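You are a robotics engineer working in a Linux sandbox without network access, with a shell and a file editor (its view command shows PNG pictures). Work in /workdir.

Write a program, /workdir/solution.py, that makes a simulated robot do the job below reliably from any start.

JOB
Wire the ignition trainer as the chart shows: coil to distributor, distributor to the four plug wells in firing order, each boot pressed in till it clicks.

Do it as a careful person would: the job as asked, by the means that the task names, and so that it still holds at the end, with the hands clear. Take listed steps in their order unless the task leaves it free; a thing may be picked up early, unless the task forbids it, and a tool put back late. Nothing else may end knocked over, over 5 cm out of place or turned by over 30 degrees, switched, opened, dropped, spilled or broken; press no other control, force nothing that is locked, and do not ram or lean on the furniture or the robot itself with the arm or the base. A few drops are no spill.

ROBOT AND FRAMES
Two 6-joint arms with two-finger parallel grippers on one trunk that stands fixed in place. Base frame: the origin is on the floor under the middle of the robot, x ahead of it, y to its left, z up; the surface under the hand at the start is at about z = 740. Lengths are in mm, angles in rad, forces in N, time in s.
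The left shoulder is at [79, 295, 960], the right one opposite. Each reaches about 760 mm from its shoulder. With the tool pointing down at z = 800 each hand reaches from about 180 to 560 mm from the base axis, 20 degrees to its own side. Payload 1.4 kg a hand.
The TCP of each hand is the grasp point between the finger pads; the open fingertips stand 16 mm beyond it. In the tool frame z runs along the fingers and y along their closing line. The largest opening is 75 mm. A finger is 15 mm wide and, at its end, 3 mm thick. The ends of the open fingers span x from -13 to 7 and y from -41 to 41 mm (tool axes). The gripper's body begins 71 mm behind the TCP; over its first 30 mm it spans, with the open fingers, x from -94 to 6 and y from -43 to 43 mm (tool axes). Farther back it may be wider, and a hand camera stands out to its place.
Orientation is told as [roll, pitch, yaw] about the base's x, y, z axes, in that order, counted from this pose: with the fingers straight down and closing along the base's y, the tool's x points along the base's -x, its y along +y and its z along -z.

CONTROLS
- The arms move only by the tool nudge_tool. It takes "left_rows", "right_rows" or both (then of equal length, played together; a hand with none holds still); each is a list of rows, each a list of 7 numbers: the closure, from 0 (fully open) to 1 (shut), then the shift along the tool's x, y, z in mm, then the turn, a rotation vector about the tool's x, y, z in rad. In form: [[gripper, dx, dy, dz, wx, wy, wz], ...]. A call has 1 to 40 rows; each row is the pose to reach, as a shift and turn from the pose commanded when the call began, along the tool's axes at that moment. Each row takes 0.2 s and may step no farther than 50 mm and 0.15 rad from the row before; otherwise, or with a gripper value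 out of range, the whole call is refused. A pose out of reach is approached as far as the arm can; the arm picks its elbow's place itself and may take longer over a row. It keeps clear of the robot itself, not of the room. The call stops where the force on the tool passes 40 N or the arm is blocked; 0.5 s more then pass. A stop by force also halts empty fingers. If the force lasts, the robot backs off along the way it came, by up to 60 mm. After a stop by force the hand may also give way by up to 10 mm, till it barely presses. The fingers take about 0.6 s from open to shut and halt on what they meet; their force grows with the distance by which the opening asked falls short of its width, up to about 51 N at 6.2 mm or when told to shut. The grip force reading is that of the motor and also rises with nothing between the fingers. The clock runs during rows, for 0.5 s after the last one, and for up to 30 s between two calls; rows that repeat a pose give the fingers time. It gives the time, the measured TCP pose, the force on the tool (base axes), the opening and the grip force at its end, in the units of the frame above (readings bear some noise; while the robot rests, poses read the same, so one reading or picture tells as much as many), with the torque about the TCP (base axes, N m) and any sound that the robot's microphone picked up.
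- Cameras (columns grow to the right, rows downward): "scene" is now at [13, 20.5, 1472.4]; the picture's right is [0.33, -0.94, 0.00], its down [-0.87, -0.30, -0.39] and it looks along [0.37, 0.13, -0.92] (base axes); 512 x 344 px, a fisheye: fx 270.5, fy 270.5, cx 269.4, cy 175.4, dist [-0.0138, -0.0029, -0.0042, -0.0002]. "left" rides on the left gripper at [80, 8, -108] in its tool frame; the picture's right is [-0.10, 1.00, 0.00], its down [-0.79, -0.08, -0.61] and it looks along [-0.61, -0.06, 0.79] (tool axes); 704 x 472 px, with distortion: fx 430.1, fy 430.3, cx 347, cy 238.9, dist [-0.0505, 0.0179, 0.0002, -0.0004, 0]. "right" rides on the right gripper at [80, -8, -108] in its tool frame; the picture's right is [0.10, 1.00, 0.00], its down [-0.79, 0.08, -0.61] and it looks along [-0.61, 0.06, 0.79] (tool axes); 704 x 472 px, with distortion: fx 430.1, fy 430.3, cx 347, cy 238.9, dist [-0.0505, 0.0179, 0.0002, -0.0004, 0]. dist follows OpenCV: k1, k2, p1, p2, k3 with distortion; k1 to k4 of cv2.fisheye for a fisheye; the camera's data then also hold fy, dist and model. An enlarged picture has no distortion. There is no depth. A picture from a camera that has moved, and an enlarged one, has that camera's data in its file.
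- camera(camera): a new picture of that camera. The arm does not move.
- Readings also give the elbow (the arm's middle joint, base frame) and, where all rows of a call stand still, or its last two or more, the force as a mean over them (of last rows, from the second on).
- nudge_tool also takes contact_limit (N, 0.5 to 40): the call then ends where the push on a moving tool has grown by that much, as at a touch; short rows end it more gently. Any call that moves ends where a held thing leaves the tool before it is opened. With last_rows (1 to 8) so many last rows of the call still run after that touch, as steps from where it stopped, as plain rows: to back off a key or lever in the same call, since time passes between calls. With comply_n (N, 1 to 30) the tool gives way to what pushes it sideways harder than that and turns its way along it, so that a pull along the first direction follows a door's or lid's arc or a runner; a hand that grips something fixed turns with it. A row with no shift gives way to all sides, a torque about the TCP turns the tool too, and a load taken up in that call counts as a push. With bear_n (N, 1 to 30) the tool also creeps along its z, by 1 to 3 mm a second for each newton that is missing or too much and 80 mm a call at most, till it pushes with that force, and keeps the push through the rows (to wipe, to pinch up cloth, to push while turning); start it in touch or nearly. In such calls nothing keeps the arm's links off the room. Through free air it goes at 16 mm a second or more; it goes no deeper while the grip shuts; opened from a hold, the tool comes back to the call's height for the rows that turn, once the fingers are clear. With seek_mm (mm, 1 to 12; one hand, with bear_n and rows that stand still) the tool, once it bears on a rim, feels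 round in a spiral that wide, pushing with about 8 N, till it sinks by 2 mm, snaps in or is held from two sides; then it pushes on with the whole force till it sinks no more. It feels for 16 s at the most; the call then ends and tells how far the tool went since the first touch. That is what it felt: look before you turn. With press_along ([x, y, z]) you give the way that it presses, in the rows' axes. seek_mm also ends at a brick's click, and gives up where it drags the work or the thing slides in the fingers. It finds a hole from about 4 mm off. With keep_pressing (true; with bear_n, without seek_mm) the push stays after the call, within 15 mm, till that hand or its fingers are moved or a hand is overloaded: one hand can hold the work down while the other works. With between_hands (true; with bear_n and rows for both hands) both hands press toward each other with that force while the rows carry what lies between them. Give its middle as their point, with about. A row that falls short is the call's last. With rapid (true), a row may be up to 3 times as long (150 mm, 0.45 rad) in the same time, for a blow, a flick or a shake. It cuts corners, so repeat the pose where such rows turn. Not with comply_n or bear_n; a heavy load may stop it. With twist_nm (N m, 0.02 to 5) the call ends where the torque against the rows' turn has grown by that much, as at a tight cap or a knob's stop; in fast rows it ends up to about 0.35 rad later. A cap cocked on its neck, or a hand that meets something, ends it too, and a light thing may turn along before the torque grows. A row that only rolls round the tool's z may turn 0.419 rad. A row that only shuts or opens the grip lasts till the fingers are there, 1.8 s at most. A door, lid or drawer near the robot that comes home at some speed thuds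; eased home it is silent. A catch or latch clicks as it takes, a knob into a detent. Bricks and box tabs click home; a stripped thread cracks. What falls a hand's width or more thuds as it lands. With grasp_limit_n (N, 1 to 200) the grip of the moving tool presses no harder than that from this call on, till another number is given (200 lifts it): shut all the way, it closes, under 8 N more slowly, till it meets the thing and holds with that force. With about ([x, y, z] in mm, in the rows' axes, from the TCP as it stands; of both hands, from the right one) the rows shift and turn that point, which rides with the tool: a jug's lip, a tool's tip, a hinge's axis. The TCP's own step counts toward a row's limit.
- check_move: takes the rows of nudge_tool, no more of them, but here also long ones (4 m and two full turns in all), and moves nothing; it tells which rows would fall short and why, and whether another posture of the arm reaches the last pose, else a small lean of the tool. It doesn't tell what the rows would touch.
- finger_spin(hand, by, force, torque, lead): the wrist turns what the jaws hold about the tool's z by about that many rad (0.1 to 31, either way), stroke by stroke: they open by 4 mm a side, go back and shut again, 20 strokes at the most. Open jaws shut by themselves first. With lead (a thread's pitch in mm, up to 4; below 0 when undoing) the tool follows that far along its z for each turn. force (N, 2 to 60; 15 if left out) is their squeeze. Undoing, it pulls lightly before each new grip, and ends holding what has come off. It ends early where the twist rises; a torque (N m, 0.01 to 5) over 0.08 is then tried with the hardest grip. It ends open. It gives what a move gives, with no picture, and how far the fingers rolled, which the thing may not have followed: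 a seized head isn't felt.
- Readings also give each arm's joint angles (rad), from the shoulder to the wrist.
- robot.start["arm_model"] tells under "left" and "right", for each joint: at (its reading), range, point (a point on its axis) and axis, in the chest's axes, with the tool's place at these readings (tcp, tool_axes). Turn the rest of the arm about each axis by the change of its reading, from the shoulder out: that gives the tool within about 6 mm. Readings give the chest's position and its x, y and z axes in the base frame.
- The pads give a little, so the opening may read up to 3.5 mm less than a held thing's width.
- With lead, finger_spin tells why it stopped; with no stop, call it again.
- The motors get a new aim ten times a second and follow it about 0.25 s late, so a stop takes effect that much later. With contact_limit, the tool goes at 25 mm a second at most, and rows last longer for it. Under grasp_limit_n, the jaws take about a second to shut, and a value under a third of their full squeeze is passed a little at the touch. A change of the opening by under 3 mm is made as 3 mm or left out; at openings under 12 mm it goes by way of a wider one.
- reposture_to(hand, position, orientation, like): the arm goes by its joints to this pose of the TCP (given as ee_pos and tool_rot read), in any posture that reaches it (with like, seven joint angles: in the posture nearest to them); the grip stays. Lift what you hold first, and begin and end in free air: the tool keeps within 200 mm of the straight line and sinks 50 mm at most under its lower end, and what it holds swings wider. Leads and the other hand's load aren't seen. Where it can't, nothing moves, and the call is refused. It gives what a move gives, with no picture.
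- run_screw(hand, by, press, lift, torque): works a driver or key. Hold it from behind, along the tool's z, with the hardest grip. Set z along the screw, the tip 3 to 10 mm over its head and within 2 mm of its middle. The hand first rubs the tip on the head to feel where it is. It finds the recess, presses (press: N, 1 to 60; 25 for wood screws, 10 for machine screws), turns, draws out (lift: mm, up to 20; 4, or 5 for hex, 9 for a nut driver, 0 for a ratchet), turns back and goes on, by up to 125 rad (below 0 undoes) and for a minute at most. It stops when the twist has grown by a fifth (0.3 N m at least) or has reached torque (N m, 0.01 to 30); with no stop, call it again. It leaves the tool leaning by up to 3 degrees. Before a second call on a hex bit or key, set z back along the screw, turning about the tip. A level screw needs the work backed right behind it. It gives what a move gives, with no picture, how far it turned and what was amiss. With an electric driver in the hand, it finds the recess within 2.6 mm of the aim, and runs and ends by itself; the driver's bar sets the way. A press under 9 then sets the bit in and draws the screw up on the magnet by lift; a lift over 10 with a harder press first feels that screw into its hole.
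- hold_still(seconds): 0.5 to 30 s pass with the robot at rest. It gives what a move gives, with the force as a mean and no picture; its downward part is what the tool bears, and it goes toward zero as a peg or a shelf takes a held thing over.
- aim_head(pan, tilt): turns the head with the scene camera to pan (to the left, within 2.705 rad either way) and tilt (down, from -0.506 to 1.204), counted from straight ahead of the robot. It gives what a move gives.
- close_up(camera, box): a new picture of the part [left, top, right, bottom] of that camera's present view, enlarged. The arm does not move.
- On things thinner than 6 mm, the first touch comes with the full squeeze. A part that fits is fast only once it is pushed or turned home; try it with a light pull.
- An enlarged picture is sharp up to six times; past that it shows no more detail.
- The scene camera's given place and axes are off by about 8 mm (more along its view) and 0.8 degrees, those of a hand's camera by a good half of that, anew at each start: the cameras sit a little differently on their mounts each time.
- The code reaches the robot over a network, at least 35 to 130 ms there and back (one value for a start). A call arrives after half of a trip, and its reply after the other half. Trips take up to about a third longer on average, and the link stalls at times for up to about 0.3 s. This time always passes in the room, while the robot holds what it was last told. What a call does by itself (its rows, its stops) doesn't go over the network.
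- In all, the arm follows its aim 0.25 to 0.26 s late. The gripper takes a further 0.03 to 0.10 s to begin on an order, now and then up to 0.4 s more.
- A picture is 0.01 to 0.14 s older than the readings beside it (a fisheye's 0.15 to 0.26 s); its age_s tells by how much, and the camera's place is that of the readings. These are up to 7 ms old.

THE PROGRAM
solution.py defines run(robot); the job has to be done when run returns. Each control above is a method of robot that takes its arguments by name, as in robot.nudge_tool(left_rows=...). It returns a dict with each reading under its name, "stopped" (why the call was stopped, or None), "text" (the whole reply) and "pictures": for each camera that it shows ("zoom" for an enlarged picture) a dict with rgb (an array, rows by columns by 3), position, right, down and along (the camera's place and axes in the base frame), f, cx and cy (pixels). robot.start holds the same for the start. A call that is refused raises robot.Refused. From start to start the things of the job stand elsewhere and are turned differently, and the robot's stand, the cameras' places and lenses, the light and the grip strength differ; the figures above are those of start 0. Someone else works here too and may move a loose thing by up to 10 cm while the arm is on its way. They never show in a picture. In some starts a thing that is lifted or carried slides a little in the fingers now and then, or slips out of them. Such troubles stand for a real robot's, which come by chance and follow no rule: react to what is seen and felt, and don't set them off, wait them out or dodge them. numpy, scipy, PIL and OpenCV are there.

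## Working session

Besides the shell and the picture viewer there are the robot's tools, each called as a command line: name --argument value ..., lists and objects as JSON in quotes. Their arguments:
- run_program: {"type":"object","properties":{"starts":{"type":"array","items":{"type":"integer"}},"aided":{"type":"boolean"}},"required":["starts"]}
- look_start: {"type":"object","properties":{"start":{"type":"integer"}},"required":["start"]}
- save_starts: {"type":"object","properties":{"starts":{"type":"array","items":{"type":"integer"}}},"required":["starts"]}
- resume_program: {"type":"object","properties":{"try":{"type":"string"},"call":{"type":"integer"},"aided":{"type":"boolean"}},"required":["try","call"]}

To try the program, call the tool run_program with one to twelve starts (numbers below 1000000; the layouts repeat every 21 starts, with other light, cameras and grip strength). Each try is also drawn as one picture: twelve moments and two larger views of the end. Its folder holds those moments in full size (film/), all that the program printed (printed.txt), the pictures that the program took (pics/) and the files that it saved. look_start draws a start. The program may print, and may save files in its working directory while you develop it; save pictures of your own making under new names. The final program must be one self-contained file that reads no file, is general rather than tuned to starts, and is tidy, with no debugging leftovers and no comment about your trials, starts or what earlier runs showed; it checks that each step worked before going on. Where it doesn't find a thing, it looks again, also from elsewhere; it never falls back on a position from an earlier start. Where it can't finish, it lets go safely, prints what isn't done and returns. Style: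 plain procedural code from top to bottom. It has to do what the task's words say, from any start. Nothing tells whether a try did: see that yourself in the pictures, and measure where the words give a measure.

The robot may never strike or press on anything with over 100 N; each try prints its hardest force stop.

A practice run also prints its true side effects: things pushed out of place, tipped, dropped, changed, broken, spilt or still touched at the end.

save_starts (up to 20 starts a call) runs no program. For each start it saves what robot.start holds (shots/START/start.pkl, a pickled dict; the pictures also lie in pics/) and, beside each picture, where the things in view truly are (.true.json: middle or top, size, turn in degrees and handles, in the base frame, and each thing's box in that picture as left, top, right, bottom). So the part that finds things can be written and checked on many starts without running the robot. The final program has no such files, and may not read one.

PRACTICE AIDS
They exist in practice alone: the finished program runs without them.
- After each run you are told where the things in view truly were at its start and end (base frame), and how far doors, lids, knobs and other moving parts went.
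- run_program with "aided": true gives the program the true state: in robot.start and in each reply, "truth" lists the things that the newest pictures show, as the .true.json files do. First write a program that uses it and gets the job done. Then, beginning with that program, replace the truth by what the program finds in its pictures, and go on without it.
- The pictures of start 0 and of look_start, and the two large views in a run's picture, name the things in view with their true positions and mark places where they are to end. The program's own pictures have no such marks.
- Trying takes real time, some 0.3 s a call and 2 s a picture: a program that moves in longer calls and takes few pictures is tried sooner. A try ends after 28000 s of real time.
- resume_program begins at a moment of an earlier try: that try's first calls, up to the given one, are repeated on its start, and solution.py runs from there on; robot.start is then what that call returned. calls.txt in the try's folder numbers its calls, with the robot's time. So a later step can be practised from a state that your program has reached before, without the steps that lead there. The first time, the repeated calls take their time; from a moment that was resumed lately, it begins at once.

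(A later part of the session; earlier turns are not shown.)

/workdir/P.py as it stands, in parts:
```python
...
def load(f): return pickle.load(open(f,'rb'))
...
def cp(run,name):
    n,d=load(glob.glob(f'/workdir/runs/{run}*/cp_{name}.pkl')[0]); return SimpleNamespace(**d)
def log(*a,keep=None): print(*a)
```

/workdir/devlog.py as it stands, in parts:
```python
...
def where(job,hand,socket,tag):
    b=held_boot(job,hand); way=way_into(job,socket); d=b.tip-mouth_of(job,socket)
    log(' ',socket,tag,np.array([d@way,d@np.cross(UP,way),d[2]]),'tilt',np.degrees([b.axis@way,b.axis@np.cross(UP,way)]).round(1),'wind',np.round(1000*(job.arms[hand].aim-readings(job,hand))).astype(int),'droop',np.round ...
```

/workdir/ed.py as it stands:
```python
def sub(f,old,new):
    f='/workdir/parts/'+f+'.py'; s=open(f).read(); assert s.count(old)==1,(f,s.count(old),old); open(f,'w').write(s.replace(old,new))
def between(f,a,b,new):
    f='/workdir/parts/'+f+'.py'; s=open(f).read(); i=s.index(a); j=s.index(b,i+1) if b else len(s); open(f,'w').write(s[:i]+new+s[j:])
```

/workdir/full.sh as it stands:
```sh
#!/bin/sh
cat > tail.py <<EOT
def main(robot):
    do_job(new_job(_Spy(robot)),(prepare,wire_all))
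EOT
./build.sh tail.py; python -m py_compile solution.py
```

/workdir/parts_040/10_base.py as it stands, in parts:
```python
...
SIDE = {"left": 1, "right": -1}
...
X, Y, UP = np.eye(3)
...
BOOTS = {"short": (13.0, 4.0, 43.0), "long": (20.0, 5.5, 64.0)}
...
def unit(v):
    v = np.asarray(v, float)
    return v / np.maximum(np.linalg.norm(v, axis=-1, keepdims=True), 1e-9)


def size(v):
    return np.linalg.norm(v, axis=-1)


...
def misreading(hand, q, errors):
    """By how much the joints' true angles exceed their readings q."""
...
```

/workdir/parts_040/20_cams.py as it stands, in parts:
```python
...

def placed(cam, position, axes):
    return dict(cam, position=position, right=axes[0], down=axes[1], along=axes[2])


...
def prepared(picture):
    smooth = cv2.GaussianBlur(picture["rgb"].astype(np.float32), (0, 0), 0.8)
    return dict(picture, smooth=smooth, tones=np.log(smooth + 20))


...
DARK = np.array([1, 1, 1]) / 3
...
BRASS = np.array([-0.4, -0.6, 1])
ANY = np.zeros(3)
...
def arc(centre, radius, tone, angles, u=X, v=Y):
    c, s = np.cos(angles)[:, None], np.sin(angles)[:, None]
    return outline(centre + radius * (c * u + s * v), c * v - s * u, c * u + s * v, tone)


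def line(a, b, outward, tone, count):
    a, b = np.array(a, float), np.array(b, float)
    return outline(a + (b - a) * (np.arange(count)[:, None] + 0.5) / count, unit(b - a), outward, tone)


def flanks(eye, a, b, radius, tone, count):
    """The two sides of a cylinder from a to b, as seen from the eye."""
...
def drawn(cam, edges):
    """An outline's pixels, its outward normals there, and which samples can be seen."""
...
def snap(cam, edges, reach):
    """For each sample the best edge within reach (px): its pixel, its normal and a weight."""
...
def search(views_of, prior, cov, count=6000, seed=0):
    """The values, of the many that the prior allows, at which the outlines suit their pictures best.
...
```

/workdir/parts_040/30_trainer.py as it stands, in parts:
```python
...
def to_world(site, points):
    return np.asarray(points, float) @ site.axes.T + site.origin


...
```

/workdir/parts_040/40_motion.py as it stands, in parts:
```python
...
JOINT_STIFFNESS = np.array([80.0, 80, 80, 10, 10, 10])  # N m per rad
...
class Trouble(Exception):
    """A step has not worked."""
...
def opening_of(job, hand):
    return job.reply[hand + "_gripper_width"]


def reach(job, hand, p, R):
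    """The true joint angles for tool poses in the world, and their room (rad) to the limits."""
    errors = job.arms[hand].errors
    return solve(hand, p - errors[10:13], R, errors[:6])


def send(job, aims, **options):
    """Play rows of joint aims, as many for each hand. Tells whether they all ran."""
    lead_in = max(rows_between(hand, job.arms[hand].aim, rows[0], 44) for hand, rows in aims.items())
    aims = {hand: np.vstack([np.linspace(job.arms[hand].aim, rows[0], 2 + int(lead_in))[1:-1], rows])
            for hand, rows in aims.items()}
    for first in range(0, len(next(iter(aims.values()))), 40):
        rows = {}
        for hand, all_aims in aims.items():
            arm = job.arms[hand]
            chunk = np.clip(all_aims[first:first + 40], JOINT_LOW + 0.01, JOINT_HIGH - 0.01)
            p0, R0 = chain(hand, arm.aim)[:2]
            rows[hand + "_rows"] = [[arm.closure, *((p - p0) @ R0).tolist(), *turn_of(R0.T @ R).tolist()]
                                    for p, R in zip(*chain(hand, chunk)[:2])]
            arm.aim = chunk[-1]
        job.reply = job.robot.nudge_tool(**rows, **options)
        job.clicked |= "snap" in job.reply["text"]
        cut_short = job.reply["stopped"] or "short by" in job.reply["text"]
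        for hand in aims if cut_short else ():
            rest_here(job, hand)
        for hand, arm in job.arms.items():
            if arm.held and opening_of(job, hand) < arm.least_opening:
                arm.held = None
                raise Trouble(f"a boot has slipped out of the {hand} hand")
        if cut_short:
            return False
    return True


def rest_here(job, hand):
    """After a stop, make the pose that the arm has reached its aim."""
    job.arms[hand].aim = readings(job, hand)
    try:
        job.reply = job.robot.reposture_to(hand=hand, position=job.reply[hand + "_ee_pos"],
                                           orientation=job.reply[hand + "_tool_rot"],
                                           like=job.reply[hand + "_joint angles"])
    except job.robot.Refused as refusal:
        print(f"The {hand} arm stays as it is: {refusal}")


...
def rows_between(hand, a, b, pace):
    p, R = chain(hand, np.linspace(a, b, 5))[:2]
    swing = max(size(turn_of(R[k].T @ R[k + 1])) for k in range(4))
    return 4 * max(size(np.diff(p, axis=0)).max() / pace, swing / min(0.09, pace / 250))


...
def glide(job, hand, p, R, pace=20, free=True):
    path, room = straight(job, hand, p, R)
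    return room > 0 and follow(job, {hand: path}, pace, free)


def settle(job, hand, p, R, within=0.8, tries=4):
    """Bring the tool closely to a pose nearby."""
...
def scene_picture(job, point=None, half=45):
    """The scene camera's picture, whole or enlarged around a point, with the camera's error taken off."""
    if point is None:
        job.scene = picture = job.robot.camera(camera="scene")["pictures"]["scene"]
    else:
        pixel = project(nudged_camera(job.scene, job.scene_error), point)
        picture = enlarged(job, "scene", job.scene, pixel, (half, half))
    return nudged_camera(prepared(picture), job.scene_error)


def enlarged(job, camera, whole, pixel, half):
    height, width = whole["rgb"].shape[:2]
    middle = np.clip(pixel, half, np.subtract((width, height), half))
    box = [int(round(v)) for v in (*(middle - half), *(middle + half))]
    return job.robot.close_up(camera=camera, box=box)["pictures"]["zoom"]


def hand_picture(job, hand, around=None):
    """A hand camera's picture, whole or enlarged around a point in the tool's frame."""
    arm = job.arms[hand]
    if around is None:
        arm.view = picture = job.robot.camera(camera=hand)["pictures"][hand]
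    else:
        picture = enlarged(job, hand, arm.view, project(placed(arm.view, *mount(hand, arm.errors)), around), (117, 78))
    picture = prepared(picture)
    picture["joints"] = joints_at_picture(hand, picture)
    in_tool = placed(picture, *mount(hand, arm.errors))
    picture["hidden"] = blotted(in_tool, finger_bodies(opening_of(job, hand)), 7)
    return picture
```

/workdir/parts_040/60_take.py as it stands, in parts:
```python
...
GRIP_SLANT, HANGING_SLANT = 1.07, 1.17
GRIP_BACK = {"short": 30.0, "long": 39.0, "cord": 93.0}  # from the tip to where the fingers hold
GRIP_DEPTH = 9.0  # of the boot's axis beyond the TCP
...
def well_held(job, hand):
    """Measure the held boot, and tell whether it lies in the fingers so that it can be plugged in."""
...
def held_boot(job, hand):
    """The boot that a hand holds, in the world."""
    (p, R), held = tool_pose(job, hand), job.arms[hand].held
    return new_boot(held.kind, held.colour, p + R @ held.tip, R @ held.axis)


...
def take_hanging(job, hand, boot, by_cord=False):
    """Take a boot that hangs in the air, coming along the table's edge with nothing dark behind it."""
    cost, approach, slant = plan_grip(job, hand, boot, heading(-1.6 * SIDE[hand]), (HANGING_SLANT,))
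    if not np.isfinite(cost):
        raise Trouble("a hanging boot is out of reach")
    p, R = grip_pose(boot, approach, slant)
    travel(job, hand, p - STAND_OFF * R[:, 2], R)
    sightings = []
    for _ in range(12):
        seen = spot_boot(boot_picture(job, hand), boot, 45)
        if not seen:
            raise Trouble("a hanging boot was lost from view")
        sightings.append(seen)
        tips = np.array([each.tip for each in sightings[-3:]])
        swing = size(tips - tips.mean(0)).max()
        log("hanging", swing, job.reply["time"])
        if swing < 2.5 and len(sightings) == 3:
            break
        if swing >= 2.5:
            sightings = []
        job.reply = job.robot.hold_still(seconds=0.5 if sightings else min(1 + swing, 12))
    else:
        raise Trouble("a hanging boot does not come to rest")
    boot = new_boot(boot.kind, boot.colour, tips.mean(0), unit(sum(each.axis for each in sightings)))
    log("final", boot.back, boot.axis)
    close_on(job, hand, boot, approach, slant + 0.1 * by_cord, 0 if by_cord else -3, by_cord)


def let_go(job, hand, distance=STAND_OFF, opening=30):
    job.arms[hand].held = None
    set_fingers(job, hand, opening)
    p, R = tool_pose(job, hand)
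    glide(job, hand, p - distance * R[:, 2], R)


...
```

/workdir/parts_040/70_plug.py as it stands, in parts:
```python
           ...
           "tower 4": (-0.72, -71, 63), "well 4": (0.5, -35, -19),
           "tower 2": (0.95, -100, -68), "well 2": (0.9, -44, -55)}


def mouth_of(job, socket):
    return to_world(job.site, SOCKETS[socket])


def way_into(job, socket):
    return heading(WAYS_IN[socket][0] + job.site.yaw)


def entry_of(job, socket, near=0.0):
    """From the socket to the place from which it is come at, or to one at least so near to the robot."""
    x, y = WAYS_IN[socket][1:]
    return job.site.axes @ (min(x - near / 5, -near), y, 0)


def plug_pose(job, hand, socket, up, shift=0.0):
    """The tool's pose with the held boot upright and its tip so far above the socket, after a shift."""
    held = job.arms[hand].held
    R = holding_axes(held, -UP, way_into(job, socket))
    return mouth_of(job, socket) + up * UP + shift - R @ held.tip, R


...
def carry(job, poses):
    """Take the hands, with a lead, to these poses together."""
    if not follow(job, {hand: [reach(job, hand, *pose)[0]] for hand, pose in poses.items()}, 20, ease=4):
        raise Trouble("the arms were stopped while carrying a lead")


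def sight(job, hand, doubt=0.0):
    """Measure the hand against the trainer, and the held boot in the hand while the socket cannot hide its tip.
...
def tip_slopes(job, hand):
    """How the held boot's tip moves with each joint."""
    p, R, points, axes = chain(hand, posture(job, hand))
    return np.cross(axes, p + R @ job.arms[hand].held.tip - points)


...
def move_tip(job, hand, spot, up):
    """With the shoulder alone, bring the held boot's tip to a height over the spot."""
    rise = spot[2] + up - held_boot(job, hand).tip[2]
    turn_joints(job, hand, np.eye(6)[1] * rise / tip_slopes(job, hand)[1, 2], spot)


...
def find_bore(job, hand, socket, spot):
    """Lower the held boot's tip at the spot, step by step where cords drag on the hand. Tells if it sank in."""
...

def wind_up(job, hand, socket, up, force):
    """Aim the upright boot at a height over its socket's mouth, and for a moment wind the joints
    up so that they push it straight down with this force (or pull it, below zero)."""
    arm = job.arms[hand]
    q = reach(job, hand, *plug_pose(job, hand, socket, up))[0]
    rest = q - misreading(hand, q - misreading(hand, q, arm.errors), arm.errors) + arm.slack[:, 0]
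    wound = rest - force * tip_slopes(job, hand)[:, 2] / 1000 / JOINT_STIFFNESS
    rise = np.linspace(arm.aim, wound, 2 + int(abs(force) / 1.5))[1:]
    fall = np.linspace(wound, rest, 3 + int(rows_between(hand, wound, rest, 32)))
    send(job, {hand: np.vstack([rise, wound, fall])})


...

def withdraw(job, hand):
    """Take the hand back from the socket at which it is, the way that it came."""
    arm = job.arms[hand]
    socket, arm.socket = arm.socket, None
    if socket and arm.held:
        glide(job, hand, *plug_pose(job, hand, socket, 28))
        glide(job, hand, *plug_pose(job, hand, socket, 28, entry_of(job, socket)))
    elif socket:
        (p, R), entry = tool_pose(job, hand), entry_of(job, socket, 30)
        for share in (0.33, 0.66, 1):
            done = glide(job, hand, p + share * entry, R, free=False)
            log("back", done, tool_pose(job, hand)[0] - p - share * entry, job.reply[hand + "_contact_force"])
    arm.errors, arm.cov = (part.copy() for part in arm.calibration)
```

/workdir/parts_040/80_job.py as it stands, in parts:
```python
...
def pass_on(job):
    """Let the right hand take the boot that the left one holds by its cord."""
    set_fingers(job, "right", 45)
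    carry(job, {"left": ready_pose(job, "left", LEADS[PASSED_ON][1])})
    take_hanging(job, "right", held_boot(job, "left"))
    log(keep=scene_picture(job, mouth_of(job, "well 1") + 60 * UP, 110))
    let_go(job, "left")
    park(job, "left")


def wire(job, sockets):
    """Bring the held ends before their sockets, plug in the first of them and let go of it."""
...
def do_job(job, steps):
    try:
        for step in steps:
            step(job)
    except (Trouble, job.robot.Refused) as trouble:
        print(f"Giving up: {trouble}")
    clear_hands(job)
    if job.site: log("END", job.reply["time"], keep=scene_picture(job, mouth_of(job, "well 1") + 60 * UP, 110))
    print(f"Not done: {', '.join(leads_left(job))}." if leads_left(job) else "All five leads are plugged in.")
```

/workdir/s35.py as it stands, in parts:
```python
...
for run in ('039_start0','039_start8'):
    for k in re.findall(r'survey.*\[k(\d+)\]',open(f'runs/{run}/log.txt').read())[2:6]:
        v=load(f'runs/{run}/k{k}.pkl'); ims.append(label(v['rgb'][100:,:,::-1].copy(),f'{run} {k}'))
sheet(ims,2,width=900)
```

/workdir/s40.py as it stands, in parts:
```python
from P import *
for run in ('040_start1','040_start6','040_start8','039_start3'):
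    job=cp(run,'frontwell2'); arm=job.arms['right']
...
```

```bash
cd /workdir && cat > s41.py <<'E'
from P import *
import re
for run in ('040_start1','040_start5','040_start6','040_start8'):
    L=open(f'runs/{run}/log.txt').read().split('\n'); seen=set()
    for i,l in enumerate(L):
        m=re.search(r'  (well \d|tower \d|coil|centre) hover',l)
        if not m or m.group(1) in seen: continue
        name=m.group(1); seen.add(name)
        k=re.search(r'\[k(\d+)\]',L[i-1]).group(1); cam,edges,boot=load(f'runs/{run}/k{k}.pkl'); cam=prepared(cam); hid=cam.pop('hidden')
        eye=cam['position']; nose,rad,length=BOOTS[boot.kind]; rng=size(boot.tip-eye)
        def width(e,reach=5):
            px,n,ok=drawn(cam,e); f,_,w=snap(cam,e,reach); d=np.sum((f-px)*n,-1)*size(e[:,0]-eye)/cam['f']; h=len(e)//2
            return (np.median(d[:h])+np.median(d[h:]))/2
        tone=BRASS if boot.kind=='short' else DARK
        a=width(flanks(eye,boot.tip-4*boot.axis,boot.tip-(nose-1.5)*boot.axis,rad,tone,12))
        b=width(flanks(eye,boot.tip-(nose+1)*boot.axis,boot.tip-(nose+7)*boot.axis,8.95,DARK,12))
        job=cp(run,'cal'); mouth=mouth_of(job,name); wall={"well":15.6,"coil":10.3}.get(name[:4],9.4)
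        c=width(flanks(eye,mouth-2*UP,mouth-8*UP,wall,ANY,12),6)
        ring=np.r_[-.3:.3:8j,np.pi-.3:np.pi+.3:8j]+np.arctan2(*(eye-mouth)[1::-1])+np.pi/2
        d=width(arc(mouth,5.9 if 'well' in name else 4.3,DARK if 'well' in name else ANY,ring),5)
        fin=[x for x in L[i:] if name+' F' in x][0]
        print(run[4:],f'{name:8s} rng {rng:.0f} nose {a:5.2f} body {b:5.2f} wall {c:5.2f} bore {d:5.2f} elev {unit(eye-mouth)[2]:.2f}',fin[fin.index('['):fin.index('tilt')])
E
python s41.py | sort -k2,3
```

```text
start1 centre   rng 154 nose -0.03 body  0.01 wall  0.07 bore -0.05 elev 0.07 [  0.17   1.29 -12.31] 
start5 centre   rng 144 nose -0.07 body -0.04 wall  0.01 bore  0.18 elev 0.17 [ -0.74  -0.57 -13.28] 
start6 centre   rng 130 nose -0.03 body  0.00 wall  0.02 bore  0.22 elev 0.16 [  0.41   0.12 -13.29] 
start8 centre   rng 133 nose -0.02 body  0.01 wall  0.00 bore -0.38 elev 0.11 [ -0.38  -0.45 -12.95] 
start1 coil     rng 129 nose -0.08 body -0.02 wall  0.02 bore  0.21 elev 0.20 [  0.96   0.66 -13.01] 
start5 coil     rng 150 nose -0.05 body -0.01 wall  0.03 bore  0.21 elev 0.14 [  0.49   1.62 -13.04] 
start6 coil     rng 135 nose -0.05 body -0.01 wall  0.09 bore  0.13 elev 0.20 [  1.03   1.05 -13.12] 
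start8 coil     rng 146 nose -0.07 body -0.04 wall  0.03 bore  0.23 elev 0.20 [  0.85   1.47 -13.  ] 
start1 tower 1  rng 127 nose -0.10 body -0.02 wall  0.03 bore  0.13 elev 0.13 [  0.18   0.24 -13.17] 
start5 tower 1  rng 146 nose  0.01 body  0.11 wall  0.06 bore -0.00 elev 0.01 [  2.25   0.07 -11.83] 
start6 tower 1  rng 137 nose -0.08 body  0.02 wall  0.09 bore  0.15 elev 0.17 [  0.76  -0.29 -12.89] 
start8 tower 1  rng 138 nose -0.05 body -0.01 wall  0.07 bore  0.23 elev 0.13 [ -0.2    1.13 -12.95] 
start1 tower 2  rng 144 nose -0.05 body -0.02 wall  0.11 bore  0.19 elev 0.14 [  0.02  -0.03 -13.78] 
start6 tower 2  rng 130 nose -0.04 body  0.02 wall  0.12 bore  0.23 elev 0.16 [  0.74  -0.12 -12.79] 
start8 tower 2  rng 132 nose -0.04 body  0.01 wall  0.13 bore  0.23 elev 0.16 [  0.39  -0.58 -13.22] 
start1 tower 3  rng 129 nose -0.15 body -0.27 wall  0.10 bore  0.15 elev 0.23 [ -0.54   0.68 -12.74] 
start5 tower 3  rng 141 nose -0.11 body -0.32 wall  0.12 bore  0.14 elev 0.04 [  0.35  -0.68 -12.66] 
start6 tower 3  rng 128 nose -0.05 body -0.18 wall  0.10 bore  0.20 elev 0.17 [ -0.39   0.52 -12.93] 
start8 tower 3  rng 144 nose -0.14 body -0.25 wall  0.10 bore  0.16 elev 0.21 [ -1.     0.18 -12.87] 
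start1 tower 4  rng 124 nose -0.04 body  0.01 wall  0.03 bore  0.26 elev 0.16 [  0.31  -0.04 -12.65] 
start5 tower 4  rng 151 nose -0.05 body -0.02 wall  0.04 bore  0.24 elev 0.19 [ -0.5   -0.19 -12.88] 
start6 tower 4  rng 135 nose -0.11 body  0.00 wall  0.07 bore  0.21 elev 0.23 [ -0.66   0.91 -12.77] 
start8 tower 4  rng 146 nose -0.06 body -0.05 wall  0.02 bore  0.26 elev 0.24 [ -0.57  -0.5  -13.2 ] 
start1 well 1   rng 148 nose -0.03 body  0.07 wall  0.42 bore  0.09 elev 0.20 [ 4.32  2.42 -2.18] 
start5 well 1   rng 152 nose -0.08 body  0.04 wall  0.37 bore  0.05 elev 0.27 [  2.96  -0.82 -20.98] 
start6 well 1   rng 132 nose -0.04 body -0.01 wall  0.38 bore  0.06 elev 0.25 [  3.48  -1.19 -19.44] 
start8 well 1   rng 135 nose -0.05 body  0.11 wall  0.39 bore  0.06 elev 0.29 [  3.38   0.93 -20.31] 
start1 well 2   rng 152 nose -0.06 body -0.01 wall  0.08 bore  0.00 elev 0.20 [  5.04  -0.64 -19.89] 
start5 well 2   rng 152 nose -0.06 body  0.09 wall  0.01 bore -0.05 elev 0.27 [  2.77  -0.86 -21.08] 
start6 well 2   rng 134 nose -0.05 body  0.07 wall -0.06 bore -0.03 elev 0.29 [  2.64   0.28 -20.62] 
start8 well 2   rng 135 nose -0.04 body  0.08 wall  0.16 bore  0.04 elev 0.25 [  1.77  -1.17 -20.08] 
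start1 well 3   rng 150 nose -0.04 body  0.08 wall  0.03 bore  0.05 elev 0.21 [ 8.28 -2.76 -1.38] 
start5 well 3   rng 146 nose -0.02 body  0.03 wall  0.14 bore  0.04 elev 0.13 [  1.21  -1.13 -19.79] 
start6 well 3   rng 133 nose -0.02 body  0.10 wall  0.01 bore -0.03 elev 0.27 [  2.79  -0.97 -20.42] 
start8 well 3   rng 133 nose  0.01 body  0.13 wall  0.19 bore  0.08 elev 0.20 [  0.7   -0.42 -21.2 ] 
start1 well 4   rng 159 nose -0.04 body  0.03 wall  0.02 bore  0.01 elev 0.30 [  3.1   -0.24 -20.13] 
start5 well 4   rng 144 nose -0.06 body  0.07 wall  0.03 bore  0.23 elev 0.19 [  2.91  -0.47 -20.18] 
start6 well 4   rng 135 nose -0.02 body  0.02 wall  0.31 bore  0.10 elev 0.21 [  3.7   -0.68 -19.84] 
start8 well 4   rng 134 nose -0.01 body  0.08 wall  0.23 bore  0.05 elev 0.23 [  3.65   0.02 -15.58] 
```

```bash
cd /workdir
python - <<'E'
from ed import *
sub('60_take','"cord": 93.0','"cord": 110.0')
sub('60_take','slant + 0.1 * by_cord, 0 if by_cord else -3, by_cord)','slant + 0.1 * by_cord, -3, by_cord)')
sub('40_motion','''            arm.aim = chunk[-1]
        job.reply = job.robot.nudge_tool(**rows, **options)
        job.clicked |= "snap" in job.reply["text"]
        cut_short = job.reply["stopped"] or "short by" in job.reply["text"]
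        for hand in aims if cut_short else ():
            rest_here(job, hand)
''','''            ends[hand] = chunk[-1]
        job.reply = ask(job, job.robot.nudge_tool, **rows)
        cut_short = job.reply["stopped"] or "short by" in job.reply["text"]
        for hand, end in ends.items():
            job.arms[hand].aim = end
        for hand in SIDE if job.reply["stopped"] else aims if cut_short else ():
            rest_here(job, hand)
''')
sub('40_motion','        rows = {}\n','        rows, ends = {}, {}\n')
sub('40_motion','def send(job, aims, **options):','''def ask(job, control, **arguments):
    """Use a control of the robot, and note if a boot was heard to snap in or to pop out."""
    reply = control(**arguments)
    job.heard |= {sound for line in reply["text"].splitlines() for sound in ("snap", "pop")
                  if line.startswith("heard") and sound in line}
    return reply


def send(job, aims):''')
sub('40_motion','''job.robot.reposture_to(hand=hand, position=job.reply[hand + "_ee_pos"],
                                           orientation=job.reply[hand + "_tool_rot"],
                                           like=job.reply[hand + "_joint angles"])''','''ask(job, job.robot.reposture_to, hand=hand, position=job.reply[hand + "_ee_pos"],
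                        orientation=job.reply[hand + "_tool_rot"], like=job.reply[hand + "_joint angles"])''')
sub('40_motion','job.robot.camera(camera="scene")','ask(job, job.robot.camera, camera="scene")')
sub('40_motion','job.robot.close_up(camera=camera, box=box)','ask(job, job.robot.close_up, camera=camera, box=box)')
sub('40_motion','job.robot.camera(camera=hand)','ask(job, job.robot.camera, camera=hand)')
E
grep -n "job.robot\.\|clicked" parts/*.py | grep -v "ask(job"; grep -h "heard" runs/0[34]*/log.txt | sed "s/.*'heard/heard/; s/'.*//" | sort | uniq -c
```

```text
parts/40_motion.py:91:    except job.robot.Refused as refusal:
parts/50_setup.py:12:        job.reply = job.robot.aim_head(pan=pan, tilt=tilt)
parts/50_setup.py:71:                           lying={}, tried=[], laid=0, in_hand=None, sound=False, clicked=False, seated=set())
parts/60_take.py:213:        job.reply = job.robot.hold_still(seconds=0.5 if sightings else min(1 + swing, 12))
parts/70_plug.py:187:        job.clicked = False
parts/70_plug.py:190:            if job.clicked:
parts/80_job.py:89:        job.reply = job.robot.hold_still(seconds=wait)
parts/80_job.py:186:        except (Trouble, job.robot.Refused) as trouble:
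parts/80_job.py:203:        except (Trouble, job.robot.Refused):
parts/80_job.py:209:        except (Trouble, job.robot.Refused) as trouble:
parts/80_job.py:217:    except (Trouble, job.robot.Refused) as trouble:
      3 heard: pop
     80 heard: snap
      1 heard: thud
      2 heard: thud, thud
      1 heard: thud, thud, thud, thud
```

```bash
cd /workdir && python - <<'E'
from ed import *
sub('50_setup','job.robot.aim_head(pan=pan','ask(job, job.robot.aim_head, pan=pan')
sub('50_setup','clicked=False','heard=set()')
sub('60_take','job.robot.hold_still(seconds','ask(job, job.robot.hold_still, seconds')
sub('80_job','job.robot.hold_still(seconds','ask(job, job.robot.hold_still, seconds')
sub('70_plug','"well 2": (0.9, -44, -55)','"well 2": (0.6, -58, -40)')
between('70_plug','def wind_up(','def withdraw(','''def wind_up(job, hand, socket, up, force, shift=0.0):
    """Aim the upright boot at a height over its socket's mouth, and for a moment wind the joints
    up so that they push it straight down with this force (or pull it, below zero)."""
    arm = job.arms[hand]
    q = reach(job, hand, *plug_pose(job, hand, socket, up, shift))[0]
    rest = q - misreading(hand, q - misreading(hand, q, arm.errors), arm.errors) + arm.slack[:, 0]
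    wound = rest - force * tip_slopes(job, hand)[:, 2] / 1000 / JOINT_STIFFNESS
    rise = np.linspace(arm.aim, wound, 2 + int(abs(force) / 1.5))[1:]
    fall = np.linspace(wound, rest, 3 + int(rows_between(hand, wound, rest, 32)))
    send(job, {hand: np.vstack([rise, wound, fall])})


def press_home(job, hand, socket, shift):
    """Press the boot whose tip is in the bore, harder each time, till it clicks. Tells whether it did."""
    job.heard.discard("snap")
    for force in (21, 27, 33):
        wind_up(job, hand, socket, -BOOTS[job.arms[hand].held.kind][0], force, shift); where(job, hand, socket, f"F{force}")
        if "snap" in job.heard:
            return True
        miss = held_boot(job, hand).tip - mouth_of(job, socket)
        if size(miss[:2]) > 10:
            break
        if miss[2] < -4:
            shift = miss * (1, 1, 0)
    return False


def pull_out(job, hand, socket):
    """Draw the held boot out of its socket."""
    for force in (4, 10, 16, 22, 28):
        wind_up(job, hand, socket, 8, -force)
        log("pulled", force, held_boot(job, hand).tip - mouth_of(job, socket))
        if held_boot(job, hand).tip[2] > mouth_of(job, socket)[2]:
            job.seated.discard(socket)
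            return
    raise Trouble(f"the boot does not come out of {socket}")


def plug(job, hand, socket):
    """Find the socket's bore with the held boot's tip, and press the boot in till it clicks."""
    mouth, way = mouth_of(job, socket), way_into(job, socket)
    bias = LOOKS_FARTHER[job.arms[hand].held.kind]
    carry(job, {hand: plug_pose(job, hand, socket, 28, entry_of(job, socket))})
    job.arms[hand].socket = socket
    glide(job, hand, *plug_pose(job, hand, socket, 26))
    if settle(job, hand, *plug_pose(job, hand, socket, 20), 5, 3) > 10:
        raise Trouble(f"the {hand} hand is held back from {socket}")
    sight(job, hand, 4); where(job, hand, socket, "above")
    for attempt, beyond in enumerate(bias + np.array([0, 0, -1.2, 1.2, -2.4, 2.4])):
        for up, doubt in ((9, 1.5 + attempt), (13, 4)):
            glide(job, hand, *plug_pose(job, hand, socket, up, (2 + bias) * way), 10)
            done = sight(job, hand, doubt); where(job, hand, socket, "hover")
            if done:
                break
        settle(job, hand, *plug_pose(job, hand, socket, 6, (1.5 + beyond) * way), 2, 2)
        if not find_bore(job, hand, socket, mouth + beyond * way):
            move_tip(job, hand, mouth, 7)
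        elif press_home(job, hand, socket, beyond * way):
            job.seated.add(socket)
            return
        else:
            pull_out(job, hand, socket)
    raise Trouble(f"a boot does not go into {socket}")


''')
sub('70_plug','''

def mouth_of(''','''LOOKS_FARTHER = {"short": 0.0, "long": 2.3}  # than it is, a held boot's tip to the hand camera


def mouth_of(''')
sub('80_job','''    log(keep=scene_picture(job, mouth_of(job, "well 1") + 60 * UP, 110))
    let_go(job, "left")
''','''    log(keep=scene_picture(job, mouth_of(job, "well 1") + 60 * UP, 110))
    if opening_of(job, "right") > 11.8 or not well_held(job, "right"):
        let_go(job, "right")
        raise Trouble("the right hand has taken the boot badly from the left one")
    let_go(job, "left")
''')
sub('80_job','''    if job.site: log("END", job.reply["time"], keep=scene_picture(job, mouth_of(job, "well 1") + 60 * UP, 110))
''','''    if job.site: log("END", job.reply["time"], job.heard, keep=[scene_picture(job, to_world(job.site, (0, y, 840))) for y in (30, -160, -350)])
''')
E
sed -n 1,16p parts/70_plug.py; ./full.sh
```

```text
# ---------------------------------------------------------------- plugging in

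# For each socket, in the trainer's frame: the azimuth at which the hand fits between the other
# boots, and the place (x, y from the socket) from which it comes in.
WAYS_IN = {"coil": (-0.7, 0, 0), "centre": (0.8, 0, 0),
           "tower 1": (-0.45, -23, 11), "well 1": (0.9, -16, -20),
           "tower 3": (-0.5, -35, 19), "well 3": (0.7, -31, -26),
           "tower 4": (-0.72, -71, 63), "well 4": (0.5, -35, -19),
           "tower 2": (0.95, -100, -68), "well 2": (0.6, -58, -40)}
LOOKS_FARTHER = {"short": 0.0, "long": 2.3}  # than it is, a held boot's tip to the hand camera


def mouth_of(job, socket):
    return to_world(job.site, SOCKETS[socket])
```

run_program --starts '[2,4,7,12,17,19]'

```text
start 2: the program ran to its end; ended at 521 s after 271 calls; force stops 0; side effects: none; picture: runs/041_start2/film.png
truly, at the start (base frame, mm): blue coil lead middle [322.0, 165.0, 745.0]; short boot middle [302.0, 311.0, 749.0], turned -172.0 degrees; short boot middle [341.0, 19.0, 749.0], turned 8.0 degrees; shortest red lead middle [348.0, -313.0, 745.0]; short boot middle [328.0, -147.0, 749.0], turned 8.0 degrees; long boot middle [370.0, -490.0, 749.0], turned -173.0 degrees; short red lead middle [267.0, -119.0, 748.0]; short boot middle [208.0, 84.0, 750.0], turned -72.0 degrees; long boot middle [297.0, -340.0, 749.0], turned -180.0 degrees; long red lead middle [264.0, -98.0, 744.0]; short boot middle [302.0, 171.0, 749.0], turned -14.0 degrees; long boot middle [276.0, -379.0, 749.0], turned -173.0 degrees; longest red lead middle [237.0, -156.0, 744.0]; short boot middle [224.0, 166.0, 749.0], turned 19.0 degrees; long boot middle [254.0, -489.0, 749.0], turned 5.0 degrees; wiring chart middle [683.0, -44.0, 873.0], turned -90.0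 degrees
truly, at the end (base frame, mm): blue coil lead middle [449.0, 127.0, 935.0]; short boot middle [445.0, 177.0, 851.0], turned -32.0 degrees; short boot middle [445.0, 73.0, 857.0], turned -164.0 degrees; shortest red lead middle [437.0, -4.0, 924.0]; short boot middle [420.0, 48.0, 843.0], turned -11.0 degrees; long boot middle [445.0, -53.0, 812.0], turned -115.0 degrees; short red lead middle [239.0, -5.0, 747.0]; short boot middle [153.0, 189.0, 737.0], turned -133.0 degrees; long boot middle [334.0, -207.0, 749.0], turned 28.0 degrees; long red lead middle [266.0, -94.0, 744.0]; short boot middle [301.0, 174.0, 749.0], turned -13.0 degrees; long boot middle [280.0, -375.0, 749.0], turned -175.0 degrees; longest red lead middle [387.0, 41.0, 797.0]; short boot middle [284.0, 322.0, 749.0], turned -155.0 degrees; long boot middle [323.0, -141.0, 755.0], turned -130.0 degrees; thermostat carton middle [275.0, 585.0, 754.0], turned -84.0 degrees
Setback with lead 3: no boot hangs where the free end of lead 3 should
Setback with lead 3: no end of lead 4 was found within reach
Setback with lead 3: a pose is out of the left arm's reach
Setback with lead 3: a pose is out of the left arm's reach
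Setback with lead 3: a pose is out of the left arm's reach
Giving up: a pose is out of the left arm's reach
Not done: lead 3, lead 4, lead 2.

start 4: the program ran to its end; ended at 934 s after 535 calls; force stops 2, the hardest at 40 N; side effects: none; picture: runs/041_start4/film.png
truly, at the start (base frame, mm): blue coil lead middle [388.0, 171.0, 745.0]; short boot middle [390.0, 319.0, 749.0], turned 0.0 degrees; short boot middle [385.0, 24.0, 749.0], turned 178.0 degrees; shortest red lead middle [371.0, -234.0, 745.0]; short boot middle [387.0, -67.0, 749.0], turned -5.0 degrees; long boot middle [343.0, -410.0, 749.0], turned 169.0 degrees; short red lead middle [330.0, -63.0, 748.0]; short boot middle [362.0, 146.0, 749.0], turned 177.0 degrees; long boot middle [274.0, -279.0, 749.0], turned -26.0 degrees; long red lead middle [326.0, -14.0, 744.0]; short boot middle [339.0, 259.0, 749.0], turned 1.0 degrees; long boot middle [313.0, -296.0, 749.0], turned 177.0 degrees; longest red lead middle [281.0, 61.0, 744.0]; short boot middle [308.0, 383.0, 749.0], turned 132.0 degrees; long boot middle [252.0, -271.0, 749.0], turned 22.0 degrees
truly, at the end (base frame, mm): blue coil lead middle [505.0, 126.0, 934.0]; short boot middle [495.0, 177.0, 851.0], turned -39.0 degrees; short boot middle [496.0, 73.0, 857.0], turned -154.0 degrees; shortest red lead middle [492.0, 2.0, 924.0]; short boot middle [470.0, 49.0, 843.0], turned 22.0 degrees; long boot middle [496.0, -53.0, 812.0], turned -144.0 degrees; short red lead middle [496.0, -54.0, 938.0]; short boot middle [519.0, 47.0, 843.0], turned 9.0 degrees; long boot middle [495.0, -141.0, 812.0], turned -131.0 degrees; long red lead middle [493.0, -71.0, 953.0]; short boot middle [471.0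, 98.0, 843.0], turned -24.0 degrees; long boot middle [495.0, -229.0, 812.0], turned 118.0 degrees; longest red lead middle [481.0, -104.0, 957.0]; long boot middle [495.0, -317.0, 812.0], turned 82.0 degrees; thermostat carton middle [325.0, 585.0, 754.0], turned -84.0 degrees; brown kit box left front ear middle [295.0, 749.0, 741.0], turned to -0.0 degrees (shut 90.0, open 0.0)
truly, parts that move: brown kit box left front ear turns from 90 (shut) to 0 (open) degrees: -0 at the start, -0 to -0 on the way, -0 at the end
All five leads are plugged in.

start 7: the program ran to its end; ended at 567 s after 291 calls; force stops 1, the hardest at 40 N; side effects: none; picture: runs/041_start7/film.png
truly, at the start (base frame, mm): blue coil lead middle [377.0, 31.0, 745.0]; short boot middle [376.0, 179.0, 749.0], turned 1.0 degrees; short boot middle [378.0, -116.0, 749.0], turned 180.0 degrees; shortest red lead middle [407.0, -361.0, 745.0]; short boot middle [389.0, -194.0, 749.0], turned 10.0 degrees; long boot middle [425.0, -538.0, 749.0], turned -174.0 degrees; short red lead middle [356.0, -83.0, 747.0]; short boot middle [347.0, 128.0, 749.0], turned -3.0 degrees; long boot middle [414.0, -296.0, 754.0], turned -26.0 degrees; long red lead middle [301.0, -122.0, 747.0]; short boot middle [310.0, 149.0, 749.0], turned 176.0 degrees; long boot middle [332.0, -401.0, 749.0], turned 12.0 degrees; longest red lead middle [292.0, -161.0, 746.0]; short boot middle [274.0, 160.0, 749.0], turned -179.0 degrees; long boot middle [342.0, -489.0, 749.0], turned 14.0 degrees
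truly, at the end (base frame, mm): blue coil lead middle [498.0, 78.0, 935.0]; short boot middle [495.0, 127.0, 851.0], turned -26.0 degrees; short boot middle [495.0, 23.0, 857.0], turned -171.0 degrees; shortest red lead middle [487.0, -55.0, 924.0]; short boot middle [470.0, -2.0, 843.0], turned -10.0 degrees; long boot middle [495.0, -103.0, 812.0], turned -173.0 degrees; short red lead middle [364.0, 43.0, 745.0]; short boot middle [374.0, 255.0, 749.0], turned -4.0 degrees; long boot middle [360.0, -180.0, 749.0], turned -180.0 degrees; long red lead middle [465.0, 240.0, 750.0]; short boot middle [441.0, 502.0, 749.0], turned -148.0 degrees; long boot middle [388.0, -27.0, 749.0], turned -33.0 degrees; longest red lead middle [402.0, 186.0, 749.0]; short boot middle [207.0, 388.0, 750.0], turned 68.0 degrees; long boot middle [380.0, -109.0, 749.0], turned 155.0 degrees; thermostat carton middle [325.0, 535.0, 754.0], turned -84.0 degrees
truly, parts that move: brown kit box left front ear turns from 90 (shut) to 0 (open) degrees: -0 at the start, -0 to -0 on the way, -0 at the end
Setback with lead 3: a hanging boot was lost from view
Setback with lead 3: no boot hangs where the free end of lead 3 should
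Setback with lead 3: a pose is out of the left arm's reach
Setback with lead 3: a pose is out of the left arm's reach
Setback with lead 3: a pose is out of the left arm's reach
Giving up: a pose is out of the left arm's reach
Not done: lead 3, lead 4, lead 2.

start 12: the program ran to its end; ended at 1632 s after 960 calls; force stops 1, the hardest at 40 N; side effects: none; picture: runs/041_start12/film.png
truly, at the start (base frame, mm): blue coil lead middle [437.0, 251.0, 745.0]; short boot middle [438.0, 399.0, 749.0], turned 0.0 degrees; short boot middle [435.0, 104.0, 749.0], turned 179.0 degrees; shortest red lead middle [416.0, -133.0, 745.0]; short boot middle [458.0, 29.0, 749.0], turned -15.0 degrees; long boot middle [389.0, -309.0, 749.0], turned 174.0 degrees; short red lead middle [413.0, 29.0, 748.0]; short boot middle [376.0, 239.0, 749.0], turned 6.0 degrees; long boot middle [452.0, -190.0, 749.0], turned -170.0 degrees; long red lead middle [362.0, 36.0, 744.0]; short boot middle [365.0, 309.0, 749.0], turned 1.0 degrees; long boot middle [359.0, -247.0, 749.0], turned 179.0 degrees; longest red lead middle [312.0, 59.0, 744.0]; short boot middle [319.0, 381.0, 749.0], turned 99.0 degrees; long boot middle [305.0, -274.0, 749.0], turned -1.0 degrees
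truly, at the end (base frame, mm): blue coil lead middle [555.0, 227.0, 935.0]; short boot middle [546.0, 173.0, 857.0], turned 33.0 degrees; short boot middle [545.0, 278.0, 851.0], turned 144.0 degrees; shortest red lead middle [542.0, 103.0, 924.0]; short boot middle [520.0, 149.0, 843.0], turned 6.0 degrees; long boot middle [545.0, 47.0, 812.0], turned -128.0 degrees; short red lead middle [545.0, 48.0, 938.0]; short boot middle [569.0, 148.0, 843.0], turned 11.0 degrees; long boot middle [545.0, -41.0, 812.0], turned -138.0 degrees; long red lead middle [543.0, 31.0, 953.0]; short boot middle [520.0, 198.0, 843.0], turned -23.0 degrees; long boot middle [545.0, -128.0, 812.0], turned 132.0 degrees; longest red lead middle [532.0, -2.0, 957.0]; short boot middle [569.0, 199.0, 843.0], turned -50.0 degrees; long boot middle [545.0, -216.0, 812.0], turned 96.0 degrees; thermostat carton middle [375.0, 685.0, 754.0], turned -84.0 degrees
Setback with lead 4: a boot does not go into well 4
All five leads are plugged in.

start 17: the program ran to its end; ended at 1007 s after 565 calls; force stops 1, the hardest at 40 N; side effects: none; picture: runs/041_start17/film.png
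truly, at the start (base frame, mm): blue coil lead middle [322.0, 277.0, 745.0]; short boot middle [308.0, 424.0, 749.0], turned 3.0 degrees; short boot middle [343.0, 131.0, 749.0], turned -169.0 degrees; shortest red lead middle [338.0, -180.0, 745.0]; short boot middle [323.0, -13.0, 749.0], turned 7.0 degrees; long boot middle [356.0, -357.0, 749.0], turned -174.0 degrees; short red lead middle [301.0, 5.0, 746.0]; short boot middle [284.0, 217.0, 753.0], turned -180.0 degrees; long boot middle [308.0, -218.0, 749.0], turned 0.0 degrees; long red lead middle [265.0, 94.0, 746.0]; short boot middle [268.0, 366.0, 749.0], turned 2.0 degrees; long boot middle [246.0, -188.0, 750.0], turned -142.0 degrees; longest red lead middle [244.0, -6.0, 744.0]; short boot middle [207.0, 314.0, 749.0], turned 5.0 degrees; long boot middle [288.0, -336.0, 749.0], turned 8.0 degrees
truly, at the end (base frame, mm): blue coil lead middle [458.0, 225.0, 934.0]; short boot middle [446.0, 277.0, 851.0], turned -24.0 degrees; short boot middle [446.0, 173.0, 857.0], turned -165.0 degrees; shortest red lead middle [450.0, 105.0, 921.0]; short boot middle [420.0, 149.0, 843.0], turned 6.0 degrees; long boot middle [446.0, 47.0, 812.0], turned -127.0 degrees; short red lead middle [450.0, 50.0, 939.0]; short boot middle [469.0, 148.0, 843.0], turned 10.0 degrees; long boot middle [445.0, -41.0, 812.0], turned -142.0 degrees; long red lead middle [441.0, 32.0, 953.0]; short boot middle [421.0, 198.0, 843.0], turned -25.0 degrees; long boot middle [445.0, -128.0, 812.0], turned 122.0 degrees; longest red lead middle [439.0, -1.0, 962.0]; long boot middle [445.0, -217.0, 812.0], turned -151.0 degrees; thermostat carton middle [275.0, 685.0, 754.0], turned -84.0 degrees; oil seal carton middle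 [375.0, 682.0, 749.0], turned -95.0 degrees
truly, parts that move: brown kit box left front ear turns from 90 (shut) to 0 (open) degrees: -0 at the start, -0 to -0 on the way, -0 at the end
All five leads are plugged in.

start 19: the program ran to its end; ended at 1169 s after 684 calls; force stops 1, the hardest at 40 N; side effects: none; picture: runs/041_start19/film.png
truly, at the start (base frame, mm): blue coil lead middle [406.0, 299.0, 745.0]; short boot middle [435.0, 444.0, 749.0], turned -11.0 degrees; short boot middle [376.0, 155.0, 749.0], turned 168.0 degrees; shortest red lead middle [369.0, -198.0, 746.0]; short boot middle [383.0, -31.0, 749.0], turned 174.0 degrees; long boot middle [365.0, -376.0, 749.0], turned -2.0 degrees; short red lead middle [363.0, 28.0, 751.0]; short boot middle [349.0, 239.0, 749.0], turned 179.0 degrees; long boot middle [423.0, -184.0, 755.0], turned 13.0 degrees; long red lead middle [306.0, 2.0, 744.0]; short boot middle [290.0, 273.0, 749.0], turned 13.0 degrees; long boot middle [263.0, -274.0, 749.0], turned -19.0 degrees; longest red lead middle [262.0, 88.0, 744.0]; short boot middle [274.0, 410.0, 749.0], turned 60.0 degrees; long boot middle [249.0, -245.0, 749.0], turned 177.0 degrees
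truly, at the end (base frame, mm): blue coil lead middle [507.0, 227.0, 934.0]; short boot middle [496.0, 173.0, 857.0], turned 30.0 degrees; short boot middle [495.0, 278.0, 851.0], turned 148.0 degrees; shortest red lead middle [501.0, 106.0, 921.0]; short boot middle [470.0, 149.0, 843.0], turned 13.0 degrees; long boot middle [496.0, 47.0, 812.0], turned -137.0 degrees; short red lead middle [502.0, 50.0, 939.0]; short boot middle [520.0, 148.0, 843.0], turned 18.0 degrees; long boot middle [495.0, -41.0, 812.0], turned -144.0 degrees; long red lead middle [490.0, 32.0, 953.0]; short boot middle [471.0, 198.0, 843.0], turned -12.0 degrees; long boot middle [495.0, -129.0, 812.0], turned 116.0 degrees; longest red lead middle [485.0, -3.0, 959.0]; short boot middle [519.0, 198.0, 843.0], turned -26.0 degrees; long boot middle [495.0, -217.0, 813.0], turned 83.0 degrees; thermostat carton middle [325.0, 685.0, 754.0], turned -84.0 degrees
Setback with lead 4: the right hand has missed a boot
All five leads are plugged in.
```

```bash
cd /workdir; cp -r parts parts_041; grep -n "STEP\|TROUBLE\|  !\|survey\|lay \|hoist" runs/041_start2/log.txt | awk '/STEP lead 3/{f=1} f' | cut -c1-200; echo; grep -n "STEP\|TROUBLE\|  !\|survey\|lay \|hoist\|spot" runs/041_start7/log.txt | awk '/STEP lead 3/{f=1} f' | cut -c1-200
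```

```text
166: 202 STEP lead 3 [] 364.5 
168: 209 survey ['l0.9:21.0', 'l0.9:31.0', 'l1.0:40.9', 's0.9:30.6', 's0.9:21.0', 's0.9:40.5'] ['lead 3', 'lead 4'] [k59]
183: 217 STEP lead 3 ['left'] 402.4 
184: 218 hoist 0.75 [ 336.3   158.31 1287.48] [0.27 0.96 0.  ] [ 0.95  0.16 -0.27] 0.4 
190: 229 TROUBLE no boot hangs where the free end of lead 3 should [k65]
191: 229 STEP lead 3 ['left'] 435.5 
192: 230 lay 0.29 [-105.  240.  754.] [ 0. -1. -0.] [-0.  1. -0.] [-0.    0.47 -0.88] 
193: 230 hoist 1.55 [ 400.54 -104.91 1252.07] [0.45 0.89 0.  ] [0.99 0.14 0.09] 0.21 
194: 236 STEP lead 3 [] 466.5 
196: 242 survey ['l0.9:30.8', 'l0.9:20.3', 'l0.5:20.2', 's0.8:40.3', 'l0.4:30.0', 'l0.4:30.0', 'l0.8:40.3', 's0.9:30.8', 'l0.4:40.1', 'l0.4:30.0', 'l0.4:30.0', 'l0.3:30.0', 'l0.3:30.0'] ['lead 3'] [k6
198: 249 TROUBLE no end of lead 4 was found within reach [k68]
199: 249 STEP lead 3 [] 481.6 
201: 254 survey ['l1.0:30.8', 'l0.4:30.0', 's0.8:40.3', 'l0.9:20.3', 'l0.4:40.1', 'l0.4:30.0', 's0.9:30.8', 'l0.8:40.3', 'l0.3:30.0', 'l0.4:20.1', 'l0.3:30.0', 'l0.3:30.0', 'l0.3:30.0', 'l0.3:30.0'] [
208: 261 STEP lead 3 ['left'] 504.7 
209: 261 lay 3.36 [-105.  270.  754.] [ 0. -1. -0.] [-0.  1. -0.] [-0.  0. -1.] 
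210: 261 hoist 2.87 [ 397.97 -183.68 1350.41] [0.45 0.89 0.  ] [ 0.9  -0.27  0.33] -0.01 
211: 262 TROUBLE a pose is out of the left arm's reach [k71]
212: 262 STEP lead 3 ['left'] 504.7 
213: 262 lay 3.36 [-105.  270.  754.] [ 0. -1. -0.] [-0.  1. -0.] [-0.  0. -1.] 
214: 262 hoist 2.87 [ 397.97 -183.68 1350.41] [0.45 0.89 0.  ] [ 0.9  -0.27  0.33] -0.01 
215: 263 TROUBLE a pose is out of the left arm's reach [k72]
216: 263 STEP lead 3 ['left'] 504.7 
217: 263 lay 3.36 [-105.  270.  754.] [ 0. -1. -0.] [-0.  1. -0.] [-0.  0. -1.] 
218: 263 hoist 2.87 [ 397.97 -183.68 1350.41] [0.45 0.89 0.  ] [ 0.9  -0.27  0.33] -0.01 
219: 264 TROUBLE a pose is out of the left arm's reach [k73]

203: 242 STEP lead 3 [] 437.8 
205: 249 survey ['l0.9:31.0', 'l0.7:21.0', 'l0.9:41.0', 's0.9:41.0', 's0.9:31.0', 's0.8:21.0'] ['lead 4'] [k64]
216: 256 STEP lead 3 ['left'] 472.4 
217: 257 hoist 0.75 [ 366.03  158.66 1287.32] [0.27 0.96 0.  ] [ 0.95  0.16 -0.27] 0.39 
220: 263 spot 0.61 [ 69.04  96.92 -16.69] [-0.03 -0.05 -1.  ] [k67]
221: 265 spot 0.03 [  9.66 -72.95  24.26] [ 0.51 -0.26 -0.82] [k68]
222: 266 TROUBLE a hanging boot was lost from view [k69]
223: 266 STEP lead 3 ['left'] 500.7 
224: 268 hoist 0.75 [ 368.49  158.66 1287.42] [0.27 0.96 0.  ] [ 0.95  0.16 -0.26] 0.39 
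227: 274 spot 0.37 [ 83.44  71.67 -81.27] [ 0.33 -0.05 -0.94] [k71]
228: 276 spot 0.37 [ 72.37  88.27 -23.08] [-0.03  0.01 -1.  ] [k72]
229: 278 spot 0.42 [ 76.43  23.31 -71.43] [ 0.42 -0.06 -0.91] [k73]
230: 279 TROUBLE no boot hangs where the free end of lead 3 should [k74]
231: 279 STEP lead 3 ['left'] 536.5 
232: 280 lay 1.5 [-180.  270.  754.] [ 0.12 -0.99 -0.  ] [-0.12  0.99 -0.  ] [-0.06  0.47 -0.88] 
233: 280 hoist 2.93 [ 453.01 -117.92 1252.84] [0.45 0.89 0.  ] [0.99 0.14 0.09] -0.02 
234: 281 TROUBLE a pose is out of the left arm's reach [k75]
235: 281 STEP lead 3 ['left'] 545.0 
236: 281 lay 1.5 [-180.  270.  754.] [ 0.12 -0.99 -0.  ] [-0.12  0.99 -0.  ] [-0.06  0.47 -0.88] 
237: 281 hoist 2.93 [ 453.01 -117.92 1252.84] [0.45 0.89 0.  ] [0.99 0.14 0.09] -0.02 
238: 282 TROUBLE a pose is out of the left arm's reach [k76]
239: 282 STEP lead 3 ['left'] 545.0 
240: 282 lay 1.5 [-180.  270.  754.] [ 0.12 -0.99 -0.  ] [-0.12  0.99 -0.  ] [-0.06  0.47 -0.88] 
241: 282 hoist 2.93 [ 453.01 -117.92 1252.84] [0.45 0.89 0.  ] [0.99 0.14 0.09] -0.02 
242: 283 TROUBLE a pose is out of the left arm's reach [k77]
243: 285   ! nudge_tool None ["left hand out of reach, approached as far as the arm can: row 8 (row 8: the arm would meet the robot's body; short by 6.0 mm and 0.017 rad)"] 
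```

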